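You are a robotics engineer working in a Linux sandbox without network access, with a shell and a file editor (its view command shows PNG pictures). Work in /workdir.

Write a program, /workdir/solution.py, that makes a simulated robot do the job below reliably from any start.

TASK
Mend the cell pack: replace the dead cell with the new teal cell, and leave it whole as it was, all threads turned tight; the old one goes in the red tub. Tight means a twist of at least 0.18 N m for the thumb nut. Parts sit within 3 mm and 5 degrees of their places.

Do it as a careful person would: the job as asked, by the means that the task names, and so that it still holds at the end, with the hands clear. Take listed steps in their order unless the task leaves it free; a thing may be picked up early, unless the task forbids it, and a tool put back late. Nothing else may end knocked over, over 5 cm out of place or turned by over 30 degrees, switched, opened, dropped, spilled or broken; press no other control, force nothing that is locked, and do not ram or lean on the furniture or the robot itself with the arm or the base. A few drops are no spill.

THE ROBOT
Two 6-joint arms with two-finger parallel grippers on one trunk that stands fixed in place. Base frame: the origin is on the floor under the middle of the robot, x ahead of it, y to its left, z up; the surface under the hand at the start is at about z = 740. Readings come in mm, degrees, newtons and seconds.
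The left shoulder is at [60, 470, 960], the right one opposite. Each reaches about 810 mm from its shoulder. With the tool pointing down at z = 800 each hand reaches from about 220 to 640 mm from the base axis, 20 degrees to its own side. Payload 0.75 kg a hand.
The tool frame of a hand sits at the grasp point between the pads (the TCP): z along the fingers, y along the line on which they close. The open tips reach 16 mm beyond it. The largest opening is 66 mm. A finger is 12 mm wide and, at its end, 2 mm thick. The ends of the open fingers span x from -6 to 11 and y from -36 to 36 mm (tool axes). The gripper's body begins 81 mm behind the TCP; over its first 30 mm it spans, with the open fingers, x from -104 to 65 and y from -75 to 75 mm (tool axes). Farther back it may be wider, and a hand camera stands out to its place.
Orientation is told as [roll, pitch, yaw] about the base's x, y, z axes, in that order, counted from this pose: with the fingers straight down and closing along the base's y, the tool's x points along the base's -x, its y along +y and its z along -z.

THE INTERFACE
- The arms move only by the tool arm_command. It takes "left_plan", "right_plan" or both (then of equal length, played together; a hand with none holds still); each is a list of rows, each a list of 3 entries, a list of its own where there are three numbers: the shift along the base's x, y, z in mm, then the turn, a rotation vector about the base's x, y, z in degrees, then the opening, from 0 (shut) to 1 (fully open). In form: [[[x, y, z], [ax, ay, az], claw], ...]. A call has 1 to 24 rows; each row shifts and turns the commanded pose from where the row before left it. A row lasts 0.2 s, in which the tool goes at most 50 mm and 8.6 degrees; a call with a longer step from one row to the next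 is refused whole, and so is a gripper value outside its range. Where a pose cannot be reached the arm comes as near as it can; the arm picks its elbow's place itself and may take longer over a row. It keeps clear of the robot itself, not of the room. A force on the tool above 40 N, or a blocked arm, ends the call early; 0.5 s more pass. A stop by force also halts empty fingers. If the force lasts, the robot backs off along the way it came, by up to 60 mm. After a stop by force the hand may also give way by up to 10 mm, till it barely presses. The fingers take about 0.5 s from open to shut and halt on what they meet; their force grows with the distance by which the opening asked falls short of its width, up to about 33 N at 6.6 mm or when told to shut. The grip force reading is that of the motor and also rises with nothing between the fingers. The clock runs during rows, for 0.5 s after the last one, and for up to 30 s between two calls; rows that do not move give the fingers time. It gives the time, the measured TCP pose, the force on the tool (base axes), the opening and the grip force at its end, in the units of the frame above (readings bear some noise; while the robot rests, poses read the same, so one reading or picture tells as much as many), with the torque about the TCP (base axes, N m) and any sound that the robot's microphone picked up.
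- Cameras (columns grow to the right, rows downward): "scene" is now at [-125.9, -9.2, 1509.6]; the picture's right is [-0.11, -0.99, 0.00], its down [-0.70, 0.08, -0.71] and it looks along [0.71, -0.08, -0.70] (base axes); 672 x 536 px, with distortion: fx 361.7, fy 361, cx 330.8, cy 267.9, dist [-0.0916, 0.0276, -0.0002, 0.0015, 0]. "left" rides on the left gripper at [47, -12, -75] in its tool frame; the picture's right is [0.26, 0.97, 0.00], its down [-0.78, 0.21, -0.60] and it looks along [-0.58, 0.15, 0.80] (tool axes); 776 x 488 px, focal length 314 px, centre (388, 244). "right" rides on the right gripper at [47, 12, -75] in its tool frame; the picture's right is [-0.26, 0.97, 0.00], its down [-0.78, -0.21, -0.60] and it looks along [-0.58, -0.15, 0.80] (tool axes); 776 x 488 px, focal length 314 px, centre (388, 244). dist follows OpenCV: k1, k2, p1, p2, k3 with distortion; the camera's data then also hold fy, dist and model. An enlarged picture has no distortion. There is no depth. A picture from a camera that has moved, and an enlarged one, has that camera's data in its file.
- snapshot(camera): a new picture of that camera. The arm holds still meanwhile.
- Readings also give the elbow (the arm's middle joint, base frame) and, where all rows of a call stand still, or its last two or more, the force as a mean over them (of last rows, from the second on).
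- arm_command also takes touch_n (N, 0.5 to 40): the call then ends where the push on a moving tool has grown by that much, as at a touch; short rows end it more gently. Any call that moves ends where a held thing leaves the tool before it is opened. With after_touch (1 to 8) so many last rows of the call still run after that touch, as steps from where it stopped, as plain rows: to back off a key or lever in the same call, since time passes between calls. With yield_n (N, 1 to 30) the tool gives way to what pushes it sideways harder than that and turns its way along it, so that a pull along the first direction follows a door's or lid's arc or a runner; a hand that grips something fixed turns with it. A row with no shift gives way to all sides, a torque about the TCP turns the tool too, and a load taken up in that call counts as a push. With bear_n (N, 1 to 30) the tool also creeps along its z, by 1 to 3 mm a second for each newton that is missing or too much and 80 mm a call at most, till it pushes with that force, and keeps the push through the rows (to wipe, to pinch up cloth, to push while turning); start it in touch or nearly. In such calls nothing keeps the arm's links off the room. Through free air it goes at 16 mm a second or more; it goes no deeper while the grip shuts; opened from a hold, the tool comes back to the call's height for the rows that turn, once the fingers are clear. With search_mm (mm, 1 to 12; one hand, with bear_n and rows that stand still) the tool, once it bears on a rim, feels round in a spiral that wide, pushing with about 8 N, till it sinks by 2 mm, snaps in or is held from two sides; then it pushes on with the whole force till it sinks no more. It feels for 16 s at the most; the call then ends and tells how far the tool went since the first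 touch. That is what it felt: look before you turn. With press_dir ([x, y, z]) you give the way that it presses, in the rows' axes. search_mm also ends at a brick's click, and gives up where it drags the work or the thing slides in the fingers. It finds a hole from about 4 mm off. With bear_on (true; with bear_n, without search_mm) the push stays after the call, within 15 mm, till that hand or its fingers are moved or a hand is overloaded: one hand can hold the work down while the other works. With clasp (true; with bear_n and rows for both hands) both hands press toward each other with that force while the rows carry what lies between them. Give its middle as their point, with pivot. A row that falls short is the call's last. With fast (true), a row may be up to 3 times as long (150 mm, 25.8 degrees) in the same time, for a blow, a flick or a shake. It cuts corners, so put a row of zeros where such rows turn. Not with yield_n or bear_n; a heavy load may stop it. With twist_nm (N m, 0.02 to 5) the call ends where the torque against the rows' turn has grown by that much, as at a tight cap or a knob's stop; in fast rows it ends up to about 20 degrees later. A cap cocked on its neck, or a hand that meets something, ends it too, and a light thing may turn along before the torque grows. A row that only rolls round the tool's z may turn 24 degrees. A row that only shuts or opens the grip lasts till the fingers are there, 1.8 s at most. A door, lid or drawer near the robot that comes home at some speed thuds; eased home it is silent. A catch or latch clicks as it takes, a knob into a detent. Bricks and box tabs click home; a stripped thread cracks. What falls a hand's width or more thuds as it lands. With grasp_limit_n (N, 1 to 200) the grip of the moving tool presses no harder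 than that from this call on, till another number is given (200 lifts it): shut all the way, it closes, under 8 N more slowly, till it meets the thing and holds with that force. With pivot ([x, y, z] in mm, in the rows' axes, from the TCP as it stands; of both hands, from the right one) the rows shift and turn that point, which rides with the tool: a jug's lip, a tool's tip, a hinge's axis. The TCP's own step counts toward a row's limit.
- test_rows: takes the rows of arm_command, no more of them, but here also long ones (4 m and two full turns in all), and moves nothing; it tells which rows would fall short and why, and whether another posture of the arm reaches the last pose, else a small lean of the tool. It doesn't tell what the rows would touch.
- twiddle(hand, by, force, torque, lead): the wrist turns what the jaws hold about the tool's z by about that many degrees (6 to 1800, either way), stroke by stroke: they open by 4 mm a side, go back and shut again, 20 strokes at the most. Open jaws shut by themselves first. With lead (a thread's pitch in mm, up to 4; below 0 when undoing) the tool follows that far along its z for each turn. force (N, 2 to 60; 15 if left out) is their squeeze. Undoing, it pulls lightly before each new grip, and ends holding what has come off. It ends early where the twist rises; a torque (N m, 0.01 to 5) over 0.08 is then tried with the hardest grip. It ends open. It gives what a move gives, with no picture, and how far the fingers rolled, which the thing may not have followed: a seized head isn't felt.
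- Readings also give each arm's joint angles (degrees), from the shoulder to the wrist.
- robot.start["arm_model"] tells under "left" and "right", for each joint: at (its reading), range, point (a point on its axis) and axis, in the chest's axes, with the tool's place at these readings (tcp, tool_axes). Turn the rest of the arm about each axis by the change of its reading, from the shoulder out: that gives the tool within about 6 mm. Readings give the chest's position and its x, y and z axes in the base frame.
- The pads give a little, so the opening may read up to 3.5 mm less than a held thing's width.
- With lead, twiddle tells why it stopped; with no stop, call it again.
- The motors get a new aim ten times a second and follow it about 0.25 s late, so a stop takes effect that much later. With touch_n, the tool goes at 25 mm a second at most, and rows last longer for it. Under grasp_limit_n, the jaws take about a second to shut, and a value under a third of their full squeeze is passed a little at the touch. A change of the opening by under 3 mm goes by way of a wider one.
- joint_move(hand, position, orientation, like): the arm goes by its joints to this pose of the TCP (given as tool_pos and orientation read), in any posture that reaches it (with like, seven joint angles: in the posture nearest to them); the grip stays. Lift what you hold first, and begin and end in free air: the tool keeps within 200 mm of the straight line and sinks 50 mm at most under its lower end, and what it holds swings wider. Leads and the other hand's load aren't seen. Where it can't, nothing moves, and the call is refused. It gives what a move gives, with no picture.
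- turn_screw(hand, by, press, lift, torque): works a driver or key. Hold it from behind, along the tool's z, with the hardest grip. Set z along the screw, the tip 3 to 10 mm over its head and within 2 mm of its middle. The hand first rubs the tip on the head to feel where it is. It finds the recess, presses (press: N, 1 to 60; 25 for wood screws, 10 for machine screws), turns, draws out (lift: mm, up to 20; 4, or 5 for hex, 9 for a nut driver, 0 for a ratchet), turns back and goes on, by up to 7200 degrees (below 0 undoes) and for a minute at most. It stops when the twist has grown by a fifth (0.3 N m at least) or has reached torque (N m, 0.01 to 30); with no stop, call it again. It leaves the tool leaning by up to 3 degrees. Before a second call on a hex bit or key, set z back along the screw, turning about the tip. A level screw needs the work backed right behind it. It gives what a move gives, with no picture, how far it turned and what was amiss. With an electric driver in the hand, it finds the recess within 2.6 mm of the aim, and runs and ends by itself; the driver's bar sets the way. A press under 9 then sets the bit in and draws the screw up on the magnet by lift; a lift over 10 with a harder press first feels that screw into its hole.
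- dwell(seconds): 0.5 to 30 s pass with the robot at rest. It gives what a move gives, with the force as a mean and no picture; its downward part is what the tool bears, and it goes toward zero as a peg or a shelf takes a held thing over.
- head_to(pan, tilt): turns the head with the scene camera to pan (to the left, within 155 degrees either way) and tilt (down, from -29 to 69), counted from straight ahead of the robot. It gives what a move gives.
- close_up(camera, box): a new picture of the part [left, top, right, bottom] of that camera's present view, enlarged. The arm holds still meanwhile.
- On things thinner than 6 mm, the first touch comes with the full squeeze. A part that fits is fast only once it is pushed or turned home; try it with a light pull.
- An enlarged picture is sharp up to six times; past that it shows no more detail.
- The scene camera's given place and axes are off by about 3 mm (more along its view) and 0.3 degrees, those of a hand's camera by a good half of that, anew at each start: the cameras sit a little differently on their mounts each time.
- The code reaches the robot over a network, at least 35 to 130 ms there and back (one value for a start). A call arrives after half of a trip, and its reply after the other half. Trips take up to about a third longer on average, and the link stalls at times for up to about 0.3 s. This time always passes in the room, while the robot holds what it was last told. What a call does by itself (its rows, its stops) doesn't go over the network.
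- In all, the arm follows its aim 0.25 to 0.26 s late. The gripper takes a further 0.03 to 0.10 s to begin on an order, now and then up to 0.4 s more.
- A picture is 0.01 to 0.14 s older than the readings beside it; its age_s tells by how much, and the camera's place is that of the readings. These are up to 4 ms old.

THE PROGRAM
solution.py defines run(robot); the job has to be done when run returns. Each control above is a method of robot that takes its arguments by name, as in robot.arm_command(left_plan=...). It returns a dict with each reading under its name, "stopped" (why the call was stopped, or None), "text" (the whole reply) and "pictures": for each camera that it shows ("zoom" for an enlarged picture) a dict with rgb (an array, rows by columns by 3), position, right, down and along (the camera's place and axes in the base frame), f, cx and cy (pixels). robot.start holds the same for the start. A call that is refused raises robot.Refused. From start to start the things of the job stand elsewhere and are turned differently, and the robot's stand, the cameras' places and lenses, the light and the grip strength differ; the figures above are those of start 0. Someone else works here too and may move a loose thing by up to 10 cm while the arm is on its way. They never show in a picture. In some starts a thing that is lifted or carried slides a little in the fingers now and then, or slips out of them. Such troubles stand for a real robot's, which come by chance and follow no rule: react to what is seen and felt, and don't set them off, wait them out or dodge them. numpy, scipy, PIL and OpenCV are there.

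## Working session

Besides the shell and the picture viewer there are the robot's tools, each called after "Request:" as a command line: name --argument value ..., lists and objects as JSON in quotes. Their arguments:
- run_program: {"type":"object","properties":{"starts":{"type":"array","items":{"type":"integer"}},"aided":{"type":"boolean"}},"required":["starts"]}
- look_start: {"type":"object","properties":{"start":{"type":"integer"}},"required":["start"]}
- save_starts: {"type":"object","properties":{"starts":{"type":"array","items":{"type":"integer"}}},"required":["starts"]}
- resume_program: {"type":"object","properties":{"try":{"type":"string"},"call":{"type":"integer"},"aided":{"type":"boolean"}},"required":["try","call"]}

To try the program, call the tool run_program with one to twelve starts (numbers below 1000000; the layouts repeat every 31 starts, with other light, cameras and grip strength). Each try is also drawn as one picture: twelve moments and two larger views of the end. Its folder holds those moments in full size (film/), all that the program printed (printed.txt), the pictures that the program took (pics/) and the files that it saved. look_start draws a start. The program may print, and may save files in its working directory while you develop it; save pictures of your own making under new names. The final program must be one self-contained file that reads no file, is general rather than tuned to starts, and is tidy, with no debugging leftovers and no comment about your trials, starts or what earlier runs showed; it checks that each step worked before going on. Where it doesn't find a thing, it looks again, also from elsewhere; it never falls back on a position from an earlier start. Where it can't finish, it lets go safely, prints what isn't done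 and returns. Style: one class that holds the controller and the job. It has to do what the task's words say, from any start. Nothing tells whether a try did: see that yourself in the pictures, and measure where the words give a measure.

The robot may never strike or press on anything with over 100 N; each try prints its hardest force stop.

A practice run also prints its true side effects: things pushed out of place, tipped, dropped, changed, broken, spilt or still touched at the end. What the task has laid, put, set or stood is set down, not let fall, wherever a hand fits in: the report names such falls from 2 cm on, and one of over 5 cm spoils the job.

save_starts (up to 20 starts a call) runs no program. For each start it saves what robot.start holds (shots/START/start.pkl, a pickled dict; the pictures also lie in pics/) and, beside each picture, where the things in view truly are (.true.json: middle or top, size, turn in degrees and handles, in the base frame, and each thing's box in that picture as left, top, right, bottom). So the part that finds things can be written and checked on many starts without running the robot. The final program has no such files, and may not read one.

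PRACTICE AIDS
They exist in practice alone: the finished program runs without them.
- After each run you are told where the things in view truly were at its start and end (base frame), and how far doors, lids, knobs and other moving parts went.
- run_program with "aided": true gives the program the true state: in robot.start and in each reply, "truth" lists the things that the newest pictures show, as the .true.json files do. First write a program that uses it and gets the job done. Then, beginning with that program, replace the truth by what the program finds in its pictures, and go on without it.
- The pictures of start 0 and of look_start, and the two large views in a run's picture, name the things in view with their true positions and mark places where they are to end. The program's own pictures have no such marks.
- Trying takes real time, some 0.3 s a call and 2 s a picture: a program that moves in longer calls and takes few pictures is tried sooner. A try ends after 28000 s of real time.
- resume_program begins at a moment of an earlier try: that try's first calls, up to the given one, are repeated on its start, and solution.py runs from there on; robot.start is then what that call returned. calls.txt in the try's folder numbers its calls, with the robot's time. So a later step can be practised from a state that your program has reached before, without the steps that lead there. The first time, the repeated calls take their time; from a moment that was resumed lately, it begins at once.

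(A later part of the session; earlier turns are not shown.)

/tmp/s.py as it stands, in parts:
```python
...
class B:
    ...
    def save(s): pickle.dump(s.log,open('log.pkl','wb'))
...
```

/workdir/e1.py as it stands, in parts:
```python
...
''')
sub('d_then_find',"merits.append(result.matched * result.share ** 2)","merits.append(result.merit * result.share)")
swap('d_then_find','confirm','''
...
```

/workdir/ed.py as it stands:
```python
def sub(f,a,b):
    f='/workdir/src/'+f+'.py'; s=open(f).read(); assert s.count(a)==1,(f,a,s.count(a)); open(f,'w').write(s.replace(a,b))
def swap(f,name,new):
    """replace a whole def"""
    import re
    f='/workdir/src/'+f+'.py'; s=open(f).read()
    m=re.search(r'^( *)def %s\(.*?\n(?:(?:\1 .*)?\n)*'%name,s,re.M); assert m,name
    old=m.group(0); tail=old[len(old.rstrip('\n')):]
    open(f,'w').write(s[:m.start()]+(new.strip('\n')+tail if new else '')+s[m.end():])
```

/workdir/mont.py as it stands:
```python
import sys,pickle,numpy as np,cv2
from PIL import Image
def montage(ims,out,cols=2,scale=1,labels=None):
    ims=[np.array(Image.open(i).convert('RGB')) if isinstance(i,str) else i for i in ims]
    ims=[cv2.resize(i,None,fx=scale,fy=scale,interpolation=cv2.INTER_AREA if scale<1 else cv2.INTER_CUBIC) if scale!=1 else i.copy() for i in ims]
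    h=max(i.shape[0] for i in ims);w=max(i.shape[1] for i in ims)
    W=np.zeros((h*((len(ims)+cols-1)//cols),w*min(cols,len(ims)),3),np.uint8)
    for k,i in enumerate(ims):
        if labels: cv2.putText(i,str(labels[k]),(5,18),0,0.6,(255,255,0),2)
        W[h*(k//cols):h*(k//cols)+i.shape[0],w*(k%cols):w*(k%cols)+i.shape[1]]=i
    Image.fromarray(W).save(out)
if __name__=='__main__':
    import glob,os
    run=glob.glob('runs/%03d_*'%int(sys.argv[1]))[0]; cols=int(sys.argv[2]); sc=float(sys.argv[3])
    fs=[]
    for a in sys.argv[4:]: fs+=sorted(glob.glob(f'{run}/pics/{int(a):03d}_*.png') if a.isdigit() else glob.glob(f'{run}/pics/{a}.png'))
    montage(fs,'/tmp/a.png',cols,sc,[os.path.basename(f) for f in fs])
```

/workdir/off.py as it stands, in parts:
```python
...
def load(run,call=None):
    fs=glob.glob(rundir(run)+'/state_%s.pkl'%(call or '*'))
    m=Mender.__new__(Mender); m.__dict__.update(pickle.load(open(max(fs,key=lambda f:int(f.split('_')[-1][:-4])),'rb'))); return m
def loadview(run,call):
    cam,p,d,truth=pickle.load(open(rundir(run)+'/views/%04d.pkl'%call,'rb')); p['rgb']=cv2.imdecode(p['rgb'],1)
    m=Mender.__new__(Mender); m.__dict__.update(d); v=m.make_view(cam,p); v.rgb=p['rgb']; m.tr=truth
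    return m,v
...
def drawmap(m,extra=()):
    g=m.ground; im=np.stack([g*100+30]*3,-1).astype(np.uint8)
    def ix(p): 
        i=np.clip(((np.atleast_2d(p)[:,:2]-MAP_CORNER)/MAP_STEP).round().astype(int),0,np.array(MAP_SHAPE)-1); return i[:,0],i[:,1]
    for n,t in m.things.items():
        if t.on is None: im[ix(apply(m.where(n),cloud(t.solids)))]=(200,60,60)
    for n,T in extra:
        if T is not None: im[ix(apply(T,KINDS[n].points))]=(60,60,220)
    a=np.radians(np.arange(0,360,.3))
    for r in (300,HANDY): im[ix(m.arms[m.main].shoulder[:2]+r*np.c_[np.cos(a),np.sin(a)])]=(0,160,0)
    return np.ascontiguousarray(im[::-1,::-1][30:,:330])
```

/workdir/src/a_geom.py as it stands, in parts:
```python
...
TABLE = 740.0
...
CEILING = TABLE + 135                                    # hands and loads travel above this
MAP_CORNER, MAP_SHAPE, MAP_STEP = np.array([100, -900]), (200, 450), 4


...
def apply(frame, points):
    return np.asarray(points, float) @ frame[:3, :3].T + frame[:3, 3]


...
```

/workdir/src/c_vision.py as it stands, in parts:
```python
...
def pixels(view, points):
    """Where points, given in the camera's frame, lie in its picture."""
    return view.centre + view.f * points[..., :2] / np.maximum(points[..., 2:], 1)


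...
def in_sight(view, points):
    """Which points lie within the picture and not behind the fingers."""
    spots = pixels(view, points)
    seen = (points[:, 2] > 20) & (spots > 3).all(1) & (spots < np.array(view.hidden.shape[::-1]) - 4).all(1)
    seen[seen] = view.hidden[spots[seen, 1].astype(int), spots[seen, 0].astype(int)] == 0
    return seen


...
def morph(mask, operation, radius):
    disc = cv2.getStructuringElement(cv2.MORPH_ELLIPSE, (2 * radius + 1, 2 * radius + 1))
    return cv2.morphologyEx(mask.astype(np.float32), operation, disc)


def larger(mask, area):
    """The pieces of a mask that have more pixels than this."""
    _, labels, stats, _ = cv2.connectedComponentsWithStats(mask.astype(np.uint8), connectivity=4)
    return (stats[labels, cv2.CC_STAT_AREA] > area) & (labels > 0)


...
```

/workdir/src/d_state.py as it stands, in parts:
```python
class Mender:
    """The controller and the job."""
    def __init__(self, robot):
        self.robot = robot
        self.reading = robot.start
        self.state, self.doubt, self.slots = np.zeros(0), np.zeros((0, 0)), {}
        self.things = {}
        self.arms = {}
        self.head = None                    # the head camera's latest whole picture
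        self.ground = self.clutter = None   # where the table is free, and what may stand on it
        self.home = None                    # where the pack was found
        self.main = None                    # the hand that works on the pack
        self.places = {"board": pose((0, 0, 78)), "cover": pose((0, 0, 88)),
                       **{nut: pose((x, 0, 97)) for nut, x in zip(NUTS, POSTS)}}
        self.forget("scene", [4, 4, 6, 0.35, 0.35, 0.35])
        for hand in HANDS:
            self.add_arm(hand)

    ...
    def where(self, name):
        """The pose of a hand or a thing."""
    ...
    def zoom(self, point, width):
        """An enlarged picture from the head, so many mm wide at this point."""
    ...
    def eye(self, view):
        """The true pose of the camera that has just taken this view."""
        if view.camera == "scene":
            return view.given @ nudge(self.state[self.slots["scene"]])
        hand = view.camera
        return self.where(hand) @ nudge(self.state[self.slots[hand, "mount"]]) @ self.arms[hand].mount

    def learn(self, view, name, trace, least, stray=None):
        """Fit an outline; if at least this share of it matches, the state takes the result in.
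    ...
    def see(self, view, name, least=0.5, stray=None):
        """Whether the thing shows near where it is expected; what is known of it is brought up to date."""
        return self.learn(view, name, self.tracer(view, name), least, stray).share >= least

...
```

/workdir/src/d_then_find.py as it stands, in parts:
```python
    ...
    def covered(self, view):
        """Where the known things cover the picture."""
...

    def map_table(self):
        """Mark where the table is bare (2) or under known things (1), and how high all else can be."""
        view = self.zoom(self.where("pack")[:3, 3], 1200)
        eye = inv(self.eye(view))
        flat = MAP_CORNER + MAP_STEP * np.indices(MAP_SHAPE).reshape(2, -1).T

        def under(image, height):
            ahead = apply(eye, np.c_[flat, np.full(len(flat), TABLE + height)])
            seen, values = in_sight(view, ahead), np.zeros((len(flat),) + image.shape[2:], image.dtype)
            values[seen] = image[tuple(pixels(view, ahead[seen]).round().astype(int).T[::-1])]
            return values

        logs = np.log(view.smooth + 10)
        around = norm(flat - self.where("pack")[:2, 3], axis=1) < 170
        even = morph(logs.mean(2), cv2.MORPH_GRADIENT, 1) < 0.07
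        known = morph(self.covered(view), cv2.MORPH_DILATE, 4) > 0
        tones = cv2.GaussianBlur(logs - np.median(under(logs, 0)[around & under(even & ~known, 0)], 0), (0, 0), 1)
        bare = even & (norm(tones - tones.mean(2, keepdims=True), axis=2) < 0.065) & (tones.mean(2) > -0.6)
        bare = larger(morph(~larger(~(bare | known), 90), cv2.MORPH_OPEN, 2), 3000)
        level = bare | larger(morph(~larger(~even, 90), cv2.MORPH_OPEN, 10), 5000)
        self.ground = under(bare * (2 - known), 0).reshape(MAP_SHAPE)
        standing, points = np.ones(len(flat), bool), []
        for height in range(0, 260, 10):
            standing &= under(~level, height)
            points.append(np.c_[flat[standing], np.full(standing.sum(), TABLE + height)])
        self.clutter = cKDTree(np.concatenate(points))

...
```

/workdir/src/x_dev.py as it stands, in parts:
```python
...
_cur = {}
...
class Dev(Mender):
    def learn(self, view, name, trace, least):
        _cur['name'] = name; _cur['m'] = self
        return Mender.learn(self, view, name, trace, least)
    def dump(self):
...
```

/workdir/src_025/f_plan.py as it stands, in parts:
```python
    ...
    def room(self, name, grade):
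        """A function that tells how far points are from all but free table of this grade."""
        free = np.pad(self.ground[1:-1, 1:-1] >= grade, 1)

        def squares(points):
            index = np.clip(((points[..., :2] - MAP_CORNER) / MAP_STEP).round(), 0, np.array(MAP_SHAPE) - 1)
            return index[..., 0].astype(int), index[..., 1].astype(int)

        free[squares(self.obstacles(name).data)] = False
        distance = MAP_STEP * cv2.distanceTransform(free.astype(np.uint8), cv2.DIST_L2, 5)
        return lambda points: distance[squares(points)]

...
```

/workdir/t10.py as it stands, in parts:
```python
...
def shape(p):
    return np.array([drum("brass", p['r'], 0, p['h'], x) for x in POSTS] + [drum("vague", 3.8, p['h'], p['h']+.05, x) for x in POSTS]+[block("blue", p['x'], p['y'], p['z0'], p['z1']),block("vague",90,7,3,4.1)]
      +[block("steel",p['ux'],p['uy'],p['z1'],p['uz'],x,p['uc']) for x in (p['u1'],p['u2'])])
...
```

Request:
run_program --starts '[0,1,2,3,4,5,6,7,8,9,10,11]' --aided true

```text
start 0: the program ran to its end; ended at 12 s after 6 calls; force stops 0; side effects: none; picture: runs/026_start0/film.png
truly, at the start (base frame, mm): cell pack base middle [522.0, 136.0, 794.0], turned -93.0 degrees; teal cell middle [526.0, 201.0, 785.0], turned -93.0 degrees; teal cell middle [524.0, 175.0, 785.0], turned -93.0 degrees; teal cell middle [523.0, 149.0, 785.0], turned -93.0 degrees; teal cell middle [671.0, -154.0, 772.0], turned 57.0 degrees; teal cell middle [520.0, 97.0, 785.0], turned -93.0 degrees; teal cell middle [518.0, 71.0, 785.0], turned -93.0 degrees; cell spacer middle [522.0, 136.0, 805.0], turned -93.0 degrees; charge board middle [521.0, 136.0, 823.0], turned -93.0 degrees; pack cover middle [522.0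, 136.0, 832.0], turned -93.0 degrees; thumb nut middle [528.0, 231.0, 844.0], turned -93.0 degrees; thumb nut middle [516.0, 40.0, 844.0], turned -93.0 degrees; dead cell middle [521.0, 123.0, 785.0], turned -93.0 degrees; red tub top [531.0, -73.0, 744.0], turned -9.0 degrees; reject tub middle [531.0, -73.0, 757.0], turned -9.0 degrees; turbine casing middle [412.0, 425.0, 762.0], turned 180.0 degrees
truly, at the end (base frame, mm): cell pack base middle [522.0, 136.0, 794.0], turned -93.0 degrees; teal cell middle [526.0, 201.0, 785.0], turned -93.0 degrees; teal cell middle [524.0, 175.0, 785.0], turned -93.0 degrees; teal cell middle [523.0, 149.0, 785.0], turned -93.0 degrees; teal cell middle [671.0, -154.0, 772.0], turned 57.0 degrees; teal cell middle [520.0, 97.0, 785.0], turned -93.0 degrees; teal cell middle [518.0, 71.0, 785.0], turned -93.0 degrees; cell spacer middle [522.0, 136.0, 805.0], turned -93.0 degrees; charge board middle [521.0, 136.0, 823.0], turned -93.0 degrees; pack cover middle [522.0, 136.0, 832.0], turned -93.0 degrees; thumb nut middle [528.0, 231.0, 844.0], turned -93.0 degrees; thumb nut middle [516.0, 40.0, 844.0], turned -93.0 degrees; dead cell middle [521.0, 123.0, 785.0], turned -93.0 degrees; red tub top [531.0, -73.0, 744.0], turned -9.0 degrees; spacer ring middle [387.0, 532.0, 760.0], turned -90.0 degrees; spacer ring middle [445.0, 532.0, 760.0], turned -90.0 degrees
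EXC TypeError('Dev.learn() takes 5 positional arguments but 6 were given')

start 1: the program ran to its end; ended at 12 s after 6 calls; force stops 0; side effects: none; picture: runs/026_start1/film.png
truly, at the start (base frame, mm): cell pack base middle [591.0, 226.0, 794.0], turned -75.0 degrees; teal cell middle [574.0, 289.0, 785.0], turned -75.0 degrees; teal cell middle [580.0, 264.0, 785.0], turned -75.0 degrees; teal cell middle [587.0, 239.0, 785.0], turned -75.0 degrees; teal cell middle [515.0, -68.0, 772.0], turned -140.0 degrees; teal cell middle [601.0, 188.0, 785.0], turned -75.0 degrees; teal cell middle [608.0, 163.0, 785.0], turned -75.0 degrees; cell spacer middle [591.0, 226.0, 805.0], turned -75.0 degrees; charge board middle [590.0, 226.0, 823.0], turned -75.0 degrees; pack cover middle [591.0, 226.0, 832.0], turned -75.0 degrees; thumb nut middle [565.0, 319.0, 844.0], turned -75.0 degrees; thumb nut middle [616.0, 134.0, 844.0], turned -75.0 degrees; dead cell middle [594.0, 214.0, 785.0], turned -75.0 degrees; red tub top [432.0, -28.0, 744.0], turned -90.0 degrees; reject tub middle [432.0, -28.0, 757.0], turned -90.0 degrees; cell holder middle [587.0, -28.0, 750.0], turned -90.0 degrees
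truly, at the end (base frame, mm): cell pack base middle [591.0, 226.0, 794.0], turned -75.0 degrees; teal cell middle [574.0, 289.0, 785.0], turned -75.0 degrees; teal cell middle [580.0, 264.0, 785.0], turned -75.0 degrees; teal cell middle [587.0, 239.0, 785.0], turned -75.0 degrees; teal cell middle [515.0, -68.0, 772.0], turned -140.0 degrees; teal cell middle [601.0, 188.0, 785.0], turned -75.0 degrees; teal cell middle [608.0, 163.0, 785.0], turned -75.0 degrees; cell spacer middle [591.0, 226.0, 805.0], turned -75.0 degrees; charge board middle [590.0, 226.0, 823.0], turned -75.0 degrees; pack cover middle [591.0, 226.0, 832.0], turned -75.0 degrees; thumb nut middle [565.0, 319.0, 844.0], turned -75.0 degrees; thumb nut middle [616.0, 134.0, 844.0], turned -75.0 degrees; dead cell middle [594.0, 214.0, 785.0], turned -75.0 degrees; red tub top [432.0, -28.0, 744.0], turned -90.0 degrees; turbine casing middle [412.0, 625.0, 762.0], turned -180.0 degrees; spacer ring middle [387.0, 732.0, 760.0], turned -90.0 degrees
EXC TypeError('Dev.learn() takes 5 positional arguments but 6 were given')

start 2: the program ran to its end; ended at 11 s after 6 calls; force stops 0; side effects: none; picture: runs/026_start2/film.png
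truly, at the start (base frame, mm): cell pack base middle [491.0, 88.0, 794.0], turned -110.0 degrees; teal cell middle [514.0, 149.0, 785.0], turned -110.0 degrees; teal cell middle [505.0, 124.0, 785.0], turned -110.0 degrees; teal cell middle [496.0, 100.0, 785.0], turned -110.0 degrees; teal cell middle [570.0, -81.0, 781.0], turned -5.0 degrees; teal cell middle [478.0, 51.0, 785.0], turned -110.0 degrees; teal cell middle [468.0, 27.0, 785.0], turned -110.0 degrees; cell spacer middle [491.0, 88.0, 805.0], turned -110.0 degrees; charge board middle [491.0, 88.0, 823.0], turned -110.0 degrees; pack cover middle [491.0, 88.0, 832.0], turned -110.0 degrees; thumb nut middle [525.0, 178.0, 844.0], turned -110.0 degrees; thumb nut middle [458.0, -2.0, 844.0], turned -110.0 degrees; dead cell middle [487.0, 75.0, 785.0], turned -110.0 degrees; red tub top [382.0, -128.0, 744.0], turned -90.0 degrees; reject tub middle [382.0, -128.0, 757.0], turned -90.0 degrees; cell holder middle [576.0, -135.0, 750.0], turned -91.0 degrees
truly, at the end (base frame, mm): cell pack base middle [491.0, 88.0, 794.0], turned -110.0 degrees; teal cell middle [514.0, 149.0, 785.0], turned -110.0 degrees; teal cell middle [505.0, 124.0, 785.0], turned -110.0 degrees; teal cell middle [496.0, 100.0, 785.0], turned -110.0 degrees; teal cell middle [570.0, -81.0, 781.0], turned -5.0 degrees; teal cell middle [478.0, 51.0, 785.0], turned -110.0 degrees; teal cell middle [468.0, 27.0, 785.0], turned -110.0 degrees; cell spacer middle [491.0, 88.0, 805.0], turned -110.0 degrees; charge board middle [491.0, 88.0, 823.0], turned -110.0 degrees; pack cover middle [491.0, 88.0, 832.0], turned -110.0 degrees; thumb nut middle [525.0, 178.0, 844.0], turned -110.0 degrees; thumb nut middle [458.0,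 -2.0, 844.0], turned -110.0 degrees; dead cell middle [487.0, 75.0, 785.0], turned -110.0 degrees; red tub top [382.0, -128.0, 744.0], turned -90.0 degrees; turbine casing middle [362.0, 525.0, 762.0], turned -180.0 degrees; spacer ring middle [337.0, 632.0, 760.0], turned -90.0 degrees
EXC TypeError('Dev.learn() takes 5 positional arguments but 6 were given')

start 3: the program ran to its end; ended at 12 s after 6 calls; force stops 0; side effects: none; picture: runs/026_start3/film.png
truly, at the start (base frame, mm): cell pack base middle [499.0, 179.0, 794.0], turned -79.0 degrees; teal cell middle [486.0, 242.0, 785.0], turned -79.0 degrees; teal cell middle [491.0, 217.0, 785.0], turned -79.0 degrees; teal cell middle [496.0, 191.0, 785.0], turned -79.0 degrees; teal cell middle [596.0, 44.0, 772.0], turned -41.0 degrees; teal cell middle [506.0, 140.0, 785.0], turned -79.0 degrees; teal cell middle [511.0, 115.0, 785.0], turned -79.0 degrees; cell spacer middle [499.0, 179.0, 805.0], turned -79.0 degrees; charge board middle [498.0, 179.0, 823.0], turned -79.0 degrees; pack cover middle [499.0, 179.0, 832.0], turned -79.0 degrees; thumb nut middle [481.0, 273.0, 844.0], turned -79.0 degrees; thumb nut middle [516.0, 84.0, 844.0], turned -79.0 degrees; dead cell middle [501.0, 166.0, 785.0], turned -79.0 degrees; red tub top [382.0, -128.0, 744.0], turned -90.0 degrees; reject tub middle [382.0, -128.0, 757.0], turned -90.0 degrees; cell holder middle [537.0, -128.0, 750.0], turned -90.0 degrees
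truly, at the end (base frame, mm): cell pack base middle [499.0, 179.0, 794.0], turned -79.0 degrees; teal cell middle [486.0, 242.0, 785.0], turned -79.0 degrees; teal cell middle [491.0, 217.0, 785.0], turned -79.0 degrees; teal cell middle [496.0, 191.0, 785.0], turned -79.0 degrees; teal cell middle [596.0, 44.0, 772.0], turned -41.0 degrees; teal cell middle [506.0, 140.0, 785.0], turned -79.0 degrees; teal cell middle [511.0, 115.0, 785.0], turned -79.0 degrees; cell spacer middle [499.0, 179.0, 805.0], turned -79.0 degrees; charge board middle [498.0, 179.0, 823.0], turned -79.0 degrees; pack cover middle [499.0, 179.0, 832.0], turned -79.0 degrees; thumb nut middle [481.0, 273.0, 844.0], turned -79.0 degrees; thumb nut middle [516.0, 84.0, 844.0], turned -79.0 degrees; dead cell middle [501.0, 166.0, 785.0], turned -79.0 degrees; red tub top [382.0, -128.0, 744.0], turned -90.0 degrees; turbine casing middle [362.0, 525.0, 762.0], turned -180.0 degrees; spacer ring middle [337.0, 632.0, 760.0], turned -90.0 degrees
EXC TypeError('Dev.learn() takes 5 positional arguments but 6 were given')

start 4: the program ran to its end; ended at 12 s after 6 calls; force stops 0; side effects: none; picture: runs/026_start4/film.png
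truly, at the start (base frame, mm): cell pack base middle [401.0, 121.0, 794.0], turned -56.0 degrees; teal cell middle [365.0, 175.0, 785.0], turned -56.0 degrees; teal cell middle [379.0, 153.0, 785.0], turned -56.0 degrees; teal cell middle [394.0, 131.0, 785.0], turned -56.0 degrees; teal cell middle [397.0, -44.0, 772.0], turned -13.0 degrees; teal cell middle [423.0, 88.0, 785.0], turned -56.0 degrees; teal cell middle [437.0, 67.0, 785.0], turned -56.0 degrees; cell spacer middle [401.0, 121.0, 805.0], turned -56.0 degrees; charge board middle [400.0, 120.0, 823.0], turned -56.0 degrees; pack cover middle [401.0, 121.0, 832.0], turned -56.0 degrees; thumb nut middle [347.0, 200.0, 844.0], turned -56.0 degrees; thumb nut middle [454.0, 41.0, 844.0], turned -56.0 degrees; dead cell middle [408.0, 110.0, 785.0], turned -56.0 degrees; red tub top [382.0, -228.0, 744.0], turned -90.0 degrees; reject tub middle [382.0, -228.0, 757.0], turned -90.0 degrees; cell holder middle [537.0, -228.0, 750.0], turned -90.0 degrees
truly, at the end (base frame, mm): cell pack base middle [401.0, 121.0, 794.0], turned -56.0 degrees; teal cell middle [365.0, 175.0, 785.0], turned -56.0 degrees; teal cell middle [379.0, 153.0, 785.0], turned -56.0 degrees; teal cell middle [394.0, 131.0, 785.0], turned -56.0 degrees; teal cell middle [397.0, -44.0, 772.0], turned -13.0 degrees; teal cell middle [423.0, 88.0, 785.0], turned -56.0 degrees; teal cell middle [437.0, 67.0, 785.0], turned -56.0 degrees; cell spacer middle [401.0, 121.0, 805.0], turned -56.0 degrees; charge board middle [400.0, 120.0, 823.0], turned -56.0 degrees; pack cover middle [401.0, 121.0, 832.0], turned -56.0 degrees; thumb nut middle [347.0, 200.0, 844.0], turned -56.0 degrees; thumb nut middle [454.0, 41.0, 844.0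], turned -56.0 degrees; dead cell middle [408.0, 110.0, 785.0], turned -56.0 degrees; red tub top [382.0, -228.0, 744.0], turned -90.0 degrees; spacer ring middle [337.0, 532.0, 760.0], turned -90.0 degrees; spacer ring middle [395.0, 532.0, 760.0], turned -90.0 degrees
EXC TypeError('Dev.learn() takes 5 positional arguments but 6 were given')

start 5: the program ran to its end; ended at 11 s after 6 calls; force stops 0; side effects: none; picture: runs/026_start5/film.png
truly, at the start (base frame, mm): cell pack base middle [475.0, 215.0, 794.0], turned -106.0 degrees; teal cell middle [494.0, 278.0, 785.0], turned -106.0 degrees; teal cell middle [486.0, 253.0, 785.0], turned -106.0 degrees; teal cell middle [479.0, 228.0, 785.0], turned -106.0 degrees; teal cell middle [639.0, 115.0, 772.0], turned 174.0 degrees; teal cell middle [464.0, 178.0, 785.0], turned -106.0 degrees; teal cell middle [457.0, 153.0, 785.0], turned -106.0 degrees; cell spacer middle [475.0, 215.0, 805.0], turned -106.0 degrees; charge board middle [475.0, 216.0, 823.0], turned -106.0 degrees; pack cover middle [475.0, 215.0, 832.0], turned -106.0 degrees; thumb nut middle [502.0, 308.0, 844.0], turned -106.0 degrees; thumb nut middle [449.0, 123.0, 844.0], turned -106.0 degrees; dead cell middle [472.0, 203.0, 785.0], turned -106.0 degrees; red tub top [432.0, -28.0, 744.0], turned -90.0 degrees; reject tub middle [432.0, -28.0, 757.0], turned -90.0 degrees; cell holder middle [587.0, -28.0, 750.0], turned -90.0 degrees
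truly, at the end (base frame, mm): cell pack base middle [475.0, 215.0, 794.0], turned -106.0 degrees; teal cell middle [494.0, 278.0, 785.0], turned -106.0 degrees; teal cell middle [486.0, 253.0, 785.0], turned -106.0 degrees; teal cell middle [479.0, 228.0, 785.0], turned -106.0 degrees; teal cell middle [639.0, 115.0, 772.0], turned 174.0 degrees; teal cell middle [464.0, 178.0, 785.0], turned -106.0 degrees; teal cell middle [457.0, 153.0, 785.0], turned -106.0 degrees; cell spacer middle [475.0, 215.0, 805.0], turned -106.0 degrees; charge board middle [475.0, 216.0, 823.0], turned -106.0 degrees; pack cover middle [475.0, 215.0, 832.0], turned -106.0 degrees; thumb nut middle [502.0, 308.0, 844.0], turned -106.0 degrees; thumb nut middle [449.0, 123.0, 844.0], turned -106.0 degrees; dead cell middle [472.0, 203.0, 785.0], turned -106.0 degrees; red tub top [432.0, -28.0, 744.0], turned -90.0 degrees; turbine casing middle [412.0, 625.0, 762.0], turned 180.0 degrees; spacer ring middle [387.0, 732.0, 760.0], turned -90.0 degrees
EXC TypeError('Dev.learn() takes 5 positional arguments but 6 were given')

start 6: the program ran to its end; ended at 12 s after 6 calls; force stops 0; side effects: none; picture: runs/026_start6/film.png
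truly, at the start (base frame, mm): cell pack base middle [427.0, 100.0, 794.0], turned -79.0 degrees; teal cell middle [414.0, 164.0, 785.0], turned -79.0 degrees; teal cell middle [419.0, 139.0, 785.0], turned -79.0 degrees; teal cell middle [424.0, 113.0, 785.0], turned -79.0 degrees; teal cell middle [572.0, -11.0, 772.0], turned 123.0 degrees; teal cell middle [434.0, 62.0, 785.0], turned -79.0 degrees; teal cell middle [440.0, 37.0, 785.0], turned -79.0 degrees; cell spacer middle [427.0, 100.0, 805.0], turned -79.0 degrees; charge board middle [426.0, 100.0, 823.0], turned -79.0 degrees; pack cover middle [427.0, 100.0, 832.0], turned -79.0 degrees; thumb nut middle [408.0, 194.0, 844.0], turned -79.0 degrees; thumb nut middle [446.0, 6.0, 844.0], turned -79.0 degrees; dead cell middle [429.0, 88.0, 785.0], turned -79.0 degrees; red tub top [382.0, -128.0, 744.0], turned -90.0 degrees; reject tub middle [382.0, -128.0, 757.0], turned -90.0 degrees; cell holder middle [537.0, -128.0, 750.0], turned -90.0 degrees
truly, at the end (base frame, mm): cell pack base middle [427.0, 100.0, 794.0], turned -79.0 degrees; teal cell middle [414.0, 164.0, 785.0], turned -79.0 degrees; teal cell middle [419.0, 139.0, 785.0], turned -79.0 degrees; teal cell middle [424.0, 113.0, 785.0], turned -79.0 degrees; teal cell middle [572.0, -11.0, 772.0], turned 123.0 degrees; teal cell middle [434.0, 62.0, 785.0], turned -79.0 degrees; teal cell middle [440.0, 37.0, 785.0], turned -79.0 degrees; cell spacer middle [427.0, 100.0, 805.0], turned -79.0 degrees; charge board middle [426.0, 100.0, 823.0], turned -79.0 degrees; pack cover middle [427.0, 100.0, 832.0], turned -79.0 degrees; thumb nut middle [408.0, 194.0, 844.0], turned -79.0 degrees; thumb nut middle [446.0, 6.0, 844.0],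 turned -79.0 degrees; dead cell middle [429.0, 88.0, 785.0], turned -79.0 degrees; red tub top [382.0, -128.0, 744.0], turned -90.0 degrees; turbine casing middle [362.0, 525.0, 762.0], turned 180.0 degrees; spacer ring middle [337.0, 632.0, 760.0], turned -90.0 degrees
EXC TypeError('Dev.learn() takes 5 positional arguments but 6 were given')

start 7: the program ran to its end; ended at 11 s after 6 calls; force stops 0; side effects: none; picture: runs/026_start7/film.png
truly, at the start (base frame, mm): cell pack base middle [401.0, 105.0, 794.0], turned -102.0 degrees; teal cell middle [414.0, 169.0, 785.0], turned -102.0 degrees; teal cell middle [409.0, 143.0, 785.0], turned -102.0 degrees; teal cell middle [404.0, 118.0, 785.0], turned -102.0 degrees; teal cell middle [484.0, -93.0, 772.0], turned -130.0 degrees; teal cell middle [393.0, 67.0, 785.0], turned -102.0 degrees; teal cell middle [388.0, 42.0, 785.0], turned -102.0 degrees; cell spacer middle [401.0, 105.0, 805.0], turned -102.0 degrees; charge board middle [401.0, 105.0, 823.0], turned -102.0 degrees; pack cover middle [401.0, 105.0, 832.0], turned -102.0 degrees; thumb nut middle [420.0, 199.0, 844.0], turned -102.0 degrees; thumb nut middle [382.0, 11.0, 844.0], turned -102.0 degrees; dead cell middle [398.0, 93.0, 785.0], turned -102.0 degrees; red tub top [382.0, -228.0, 744.0], turned -90.0 degrees; reject tub middle [382.0, -228.0, 757.0], turned -90.0 degrees; turbine casing middle [362.0, 425.0, 762.0], turned 180.0 degrees
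truly, at the end (base frame, mm): cell pack base middle [401.0, 105.0, 794.0], turned -102.0 degrees; teal cell middle [414.0, 169.0, 785.0], turned -102.0 degrees; teal cell middle [409.0, 143.0, 785.0], turned -102.0 degrees; teal cell middle [404.0, 118.0, 785.0], turned -102.0 degrees; teal cell middle [484.0, -93.0, 772.0], turned -130.0 degrees; teal cell middle [393.0, 67.0, 785.0], turned -102.0 degrees; teal cell middle [388.0, 42.0, 785.0], turned -102.0 degrees; cell spacer middle [401.0, 105.0, 805.0], turned -102.0 degrees; charge board middle [401.0, 105.0, 823.0], turned -102.0 degrees; pack cover middle [401.0, 105.0, 832.0], turned -102.0 degrees; thumb nut middle [420.0, 199.0, 844.0], turned -102.0 degrees; thumb nut middle [382.0, 11.0, 844.0], turned -102.0 degrees; dead cell middle [398.0, 93.0, 785.0], turned -102.0 degrees; red tub top [382.0, -228.0, 744.0], turned -90.0 degrees; spacer ring middle [337.0, 532.0, 760.0], turned -90.0 degrees; spacer ring middle [395.0, 532.0, 760.0], turned -90.0 degrees
EXC TypeError('Dev.learn() takes 5 positional arguments but 6 were given')

start 8: the program ran to its end; ended at 11 s after 6 calls; force stops 0; side effects: none; picture: runs/026_start8/film.png
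truly, at the start (base frame, mm): cell pack base middle [497.0, 155.0, 794.0], turned -76.0 degrees; teal cell middle [481.0, 218.0, 785.0], turned -76.0 degrees; teal cell middle [487.0, 193.0, 785.0], turned -76.0 degrees; teal cell middle [494.0, 168.0, 785.0], turned -76.0 degrees; teal cell middle [593.0, -54.0, 772.0], turned -11.0 degrees; teal cell middle [506.0, 118.0, 785.0], turned -76.0 degrees; teal cell middle [513.0, 92.0, 785.0], turned -76.0 degrees; cell spacer middle [497.0, 155.0, 805.0], turned -76.0 degrees; charge board middle [496.0, 155.0, 823.0], turned -76.0 degrees; pack cover middle [497.0, 155.0, 832.0], turned -76.0 degrees; thumb nut middle [473.0, 248.0, 844.0], turned -76.0 degrees; thumb nut middle [520.0, 62.0, 844.0], turned -76.0 degrees; dead cell middle [500.0, 143.0, 785.0], turned -76.0 degrees; red tub top [382.0, -78.0, 744.0], turned -90.0 degrees; reject tub middle [382.0, -78.0, 757.0], turned -90.0 degrees; cell holder middle [537.0, -78.0, 750.0], turned -90.0 degrees
truly, at the end (base frame, mm): cell pack base middle [497.0, 155.0, 794.0], turned -76.0 degrees; teal cell middle [481.0, 218.0, 785.0], turned -76.0 degrees; teal cell middle [487.0, 193.0, 785.0], turned -76.0 degrees; teal cell middle [494.0, 168.0, 785.0], turned -76.0 degrees; teal cell middle [593.0, -54.0, 772.0], turned -11.0 degrees; teal cell middle [506.0, 118.0, 785.0], turned -76.0 degrees; teal cell middle [513.0, 92.0, 785.0], turned -76.0 degrees; cell spacer middle [497.0, 155.0, 805.0], turned -76.0 degrees; charge board middle [496.0, 155.0, 823.0], turned -76.0 degrees; pack cover middle [497.0, 155.0, 832.0], turned -76.0 degrees; thumb nut middle [473.0, 248.0, 844.0], turned -76.0 degrees; thumb nut middle [520.0, 62.0, 844.0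], turned -76.0 degrees; dead cell middle [500.0, 143.0, 785.0], turned -76.0 degrees; red tub top [382.0, -78.0, 744.0], turned -90.0 degrees; turbine casing middle [362.0, 575.0, 762.0], turned 180.0 degrees; spacer ring middle [337.0, 682.0, 760.0], turned -90.0 degrees
EXC TypeError('Dev.learn() takes 5 positional arguments but 6 were given')

start 9: the program ran to its end; ended at 11 s after 6 calls; force stops 0; side effects: none; picture: runs/026_start9/film.png
truly, at the start (base frame, mm): cell pack base middle [496.0, 202.0, 794.0], turned -43.0 degrees; teal cell middle [449.0, 246.0, 785.0], turned -43.0 degrees; teal cell middle [468.0, 229.0, 785.0], turned -43.0 degrees; teal cell middle [487.0, 211.0, 785.0], turned -43.0 degrees; teal cell middle [529.0, 8.0, 772.0], turned -175.0 degrees; teal cell middle [525.0, 176.0, 785.0], turned -43.0 degrees; teal cell middle [544.0, 158.0, 785.0], turned -43.0 degrees; cell spacer middle [496.0, 202.0, 805.0], turned -43.0 degrees; charge board middle [496.0, 202.0, 823.0], turned -43.0 degrees; pack cover middle [496.0, 202.0, 832.0], turned -43.0 degrees; thumb nut middle [426.0, 267.0, 844.0], turned -43.0 degrees; thumb nut middle [567.0, 137.0, 844.0], turned -43.0 degrees; dead cell middle [506.0, 193.0, 785.0], turned -43.0 degrees; red tub top [382.0, -128.0, 744.0], turned -90.0 degrees; reject tub middle [382.0, -128.0, 757.0], turned -90.0 degrees; cell holder middle [537.0, -128.0, 750.0], turned -90.0 degrees
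truly, at the end (base frame, mm): cell pack base middle [496.0, 202.0, 794.0], turned -43.0 degrees; teal cell middle [449.0, 246.0, 785.0], turned -43.0 degrees; teal cell middle [468.0, 229.0, 785.0], turned -43.0 degrees; teal cell middle [487.0, 211.0, 785.0], turned -43.0 degrees; teal cell middle [529.0, 8.0, 772.0], turned -175.0 degrees; teal cell middle [525.0, 176.0, 785.0], turned -43.0 degrees; teal cell middle [544.0, 158.0, 785.0], turned -43.0 degrees; cell spacer middle [496.0, 202.0, 805.0], turned -43.0 degrees; charge board middle [496.0, 202.0, 823.0], turned -43.0 degrees; pack cover middle [496.0, 202.0, 832.0], turned -43.0 degrees; thumb nut middle [426.0, 267.0, 844.0], turned -43.0 degrees; thumb nut middle [567.0, 137.0, 844.0], turned -43.0 degrees; dead cell middle [506.0, 193.0, 785.0], turned -43.0 degrees; red tub top [382.0, -128.0, 744.0], turned -90.0 degrees; turbine casing middle [362.0, 525.0, 762.0], turned 180.0 degrees; spacer ring middle [337.0, 632.0, 760.0], turned -90.0 degrees
EXC TypeError('Dev.learn() takes 5 positional arguments but 6 were given')

start 10: the program ran to its end; ended at 11 s after 6 calls; force stops 0; side effects: none; picture: runs/026_start10/film.png
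truly, at the start (base frame, mm): cell pack base middle [549.0, 216.0, 794.0], turned -122.0 degrees; teal cell middle [584.0, 271.0, 785.0], turned -122.0 degrees; teal cell middle [570.0, 249.0, 785.0], turned -122.0 degrees; teal cell middle [556.0, 227.0, 785.0], turned -122.0 degrees; teal cell middle [558.0, 29.0, 772.0], turned -151.0 degrees; teal cell middle [529.0, 183.0, 785.0], turned -122.0 degrees; teal cell middle [515.0, 161.0, 785.0], turned -122.0 degrees; cell spacer middle [549.0, 216.0, 805.0], turned -122.0 degrees; charge board middle [549.0, 216.0, 823.0], turned -122.0 degrees; pack cover middle [549.0, 216.0, 832.0], turned -122.0 degrees; thumb nut middle [600.0, 298.0, 844.0], turned -122.0 degrees; thumb nut middle [498.0, 135.0, 844.0], turned -122.0 degrees; dead cell middle [543.0, 205.0, 785.0], turned -122.0 degrees; red tub top [432.0, -128.0, 744.0], turned -90.0 degrees; reject tub middle [432.0, -128.0, 757.0], turned -90.0 degrees; cell holder middle [587.0, -128.0, 750.0], turned -90.0 degrees
truly, at the end (base frame, mm): cell pack base middle [549.0, 216.0, 794.0], turned -122.0 degrees; teal cell middle [584.0, 271.0, 785.0], turned -122.0 degrees; teal cell middle [570.0, 249.0, 785.0], turned -122.0 degrees; teal cell middle [556.0, 227.0, 785.0], turned -122.0 degrees; teal cell middle [558.0, 29.0, 772.0], turned -151.0 degrees; teal cell middle [529.0, 183.0, 785.0], turned -122.0 degrees; teal cell middle [515.0, 161.0, 785.0], turned -122.0 degrees; cell spacer middle [549.0, 216.0, 805.0], turned -122.0 degrees; charge board middle [549.0, 216.0, 823.0], turned -122.0 degrees; pack cover middle [549.0, 216.0, 832.0], turned -122.0 degrees; thumb nut middle [600.0, 298.0, 844.0], turned -122.0 degrees; thumb nut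 middle [498.0, 135.0, 844.0], turned -122.0 degrees; dead cell middle [543.0, 205.0, 785.0], turned -122.0 degrees; red tub top [432.0, -128.0, 744.0], turned -90.0 degrees; spacer ring middle [387.0, 632.0, 760.0], turned -90.0 degrees; turbine casing middle [412.0, 525.0, 762.0], turned -180.0 degrees
EXC TypeError('Dev.learn() takes 5 positional arguments but 6 were given')

start 11: the program ran to its end; ended at 12 s after 6 calls; force stops 0; side effects: none; picture: runs/026_start11/film.png
truly, at the start (base frame, mm): cell pack base middle [434.0, 95.0, 794.0], turned -131.0 degrees; teal cell middle [477.0, 144.0, 785.0], turned -131.0 degrees; teal cell middle [460.0, 125.0, 785.0], turned -131.0 degrees; teal cell middle [443.0, 105.0, 785.0], turned -131.0 degrees; teal cell middle [530.0, -115.0, 772.0], turned 168.0 degrees; teal cell middle [408.0, 66.0, 785.0], turned -131.0 degrees; teal cell middle [391.0, 47.0, 785.0], turned -131.0 degrees; cell spacer middle [434.0, 95.0, 805.0], turned -131.0 degrees; charge board middle [434.0, 96.0, 823.0], turned -131.0 degrees; pack cover middle [434.0, 95.0, 832.0], turned -131.0 degrees; thumb nut middle [498.0, 167.0, 844.0], turned -131.0 degrees; thumb nut middle [370.0, 23.0, 844.0], turned -131.0 degrees; dead cell middle [425.0, 86.0, 785.0], turned -131.0 degrees; red tub top [399.0, -161.0, 744.0], turned -110.0 degrees; reject tub middle [399.0, -161.0, 757.0], turned -110.0 degrees; turbine casing middle [362.0, 425.0, 762.0], turned 180.0 degrees
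truly, at the end (base frame, mm): cell pack base middle [434.0, 95.0, 794.0], turned -131.0 degrees; teal cell middle [477.0, 144.0, 785.0], turned -131.0 degrees; teal cell middle [460.0, 125.0, 785.0], turned -131.0 degrees; teal cell middle [443.0, 105.0, 785.0], turned -131.0 degrees; teal cell middle [530.0, -115.0, 772.0], turned 168.0 degrees; teal cell middle [408.0, 66.0, 785.0], turned -131.0 degrees; teal cell middle [391.0, 47.0, 785.0], turned -131.0 degrees; cell spacer middle [434.0, 95.0, 805.0], turned -131.0 degrees; charge board middle [434.0, 96.0, 823.0], turned -131.0 degrees; pack cover middle [434.0, 95.0, 832.0], turned -131.0 degrees; thumb nut middle [498.0, 167.0, 844.0], turned -131.0 degrees; thumb nut middle [370.0, 23.0, 844.0], turned -131.0 degrees; dead cell middle [425.0, 86.0, 785.0], turned -131.0 degrees; red tub top [399.0, -161.0, 744.0], turned -110.0 degrees; spacer ring middle [337.0, 532.0, 760.0], turned -90.0 degrees; spacer ring middle [395.0, 532.0, 760.0], turned -90.0 degrees
EXC TypeError('Dev.learn() takes 5 positional arguments but 6 were given')
```

```bash
cd /workdir && cat > e2.py <<'E'
from ed import *
sub('x_dev','''    def learn(self, view, name, trace, least):
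        _cur['name'] = name; _cur['m'] = self
        return Mender.learn(self, view, name, trace, least)''','''    def learn(self, view, name, *a):
        _cur['name'] = name; _cur['m'] = self
        return Mender.learn(self, view, name, *a)''')
swap('d_then_find','map_table','''
    def on_map(self, view, image, height=0):
        """What a picture has at each square of the map, so far above the table."""
        ahead = apply(inv(self.eye(view)), MAP + (0, 0, height))
        seen, values = in_sight(view, ahead), np.zeros((len(MAP),) + image.shape[2:], image.dtype)
        values[seen] = image[tuple(pixels(view, ahead[seen]).round().astype(int).T[::-1])]
        return values

    def map_ground(self, view):
        """Mark where the table is bare (2) or behind known things (1); gives where the picture is level."""
        logs = np.log(view.smooth + 10)
        even = morph(logs.mean(2), cv2.MORPH_GRADIENT, 1) < 0.07
        known = morph(self.covered(view), cv2.MORPH_DILATE, 4) > 0
        around = (norm(MAP - self.where("pack")[:3, 3], axis=1) < 170) & self.on_map(view, even & ~known)
        tones = cv2.GaussianBlur(logs - np.median(self.on_map(view, logs)[around], 0), (0, 0), 1)
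        bare = even & (norm(tones - tones.mean(2, keepdims=True), axis=2) < 0.065) & (tones.mean(2) > -0.6)
        bare = larger(morph(~larger(~(bare | known), 90), cv2.MORPH_OPEN, 2), 3000)
        self.ground = np.maximum(self.ground, self.on_map(view, bare * (2 - known)))
        return bare | larger(morph(~larger(~even, 90), cv2.MORPH_OPEN, 10), 5000)

    def map_table(self):
        """Map the free table from the head, and how high all else on it can be."""
        view = self.zoom(self.where("pack")[:3, 3], 1200)
        level = self.map_ground(view)
        standing, points = np.ones(len(MAP), bool), []
        for height in range(0, 260, 10):
            standing &= self.on_map(view, ~level, height)
            points.append(MAP[standing] + (0, 0, height))
        self.clutter = cKDTree(np.concatenate(points))
''')
sub('a_geom',"MAP_CORNER, MAP_SHAPE, MAP_STEP = np.array([100, -900]), (200, 450), 4\n","MAP = np.mgrid[100:900:4, -900:900:4, TABLE:TABLE + 1].reshape(3, -1).T\nMAP_SHAPE, MAP_STEP = (200, 450), 4\n")
sub('f_plan',"free = np.pad(self.ground[1:-1, 1:-1] >= grade, 1)","free = np.pad(self.ground.reshape(MAP_SHAPE)[1:-1, 1:-1] >= grade, 1)")
sub('f_plan',"((points[..., :2] - MAP_CORNER) / MAP_STEP)","((points - MAP[0])[..., :2] / MAP_STEP)")
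sub('d_state',"        self.ground = self.clutter = None   # where the table is free, and what may stand on it\n","        self.ground = np.zeros(len(MAP))    # where the table is free\n        self.clutter = None                 # what else may stand on it\n")
E
python3 e2.py; sed -i 's/g=m.ground;/g=m.ground.reshape(MAP_SHAPE);/; s/-MAP_CORNER/-MAP[0,:2]/' off.py; cat > t22.py <<'E'
from off import *
from PIL import Image
fs=[]
for s in (0,1,5,29):
    V=[int(f[-8:-4]) for f in sorted(glob.glob('runs/025_start%d/views/*.pkl'%s))]
    g=load((25,s),10).ground.ravel()
    for n in [n for n in V if 10<n<=18]:
        m,v=loadview((25,s),n); m.ground=g; m.see(v,'pack'); m.map_ground(v); g=m.ground
    Image.fromarray(cv2.resize(drawmap(m),None,fx=2,fy=2,interpolation=0)).save('/tmp/m%d.png'%s); fs.append('/tmp/m%d.png'%s)
montage(fs,'/tmp/a.png',2,1.0)
E
python3 t22.py
```

```text
(no output)
```

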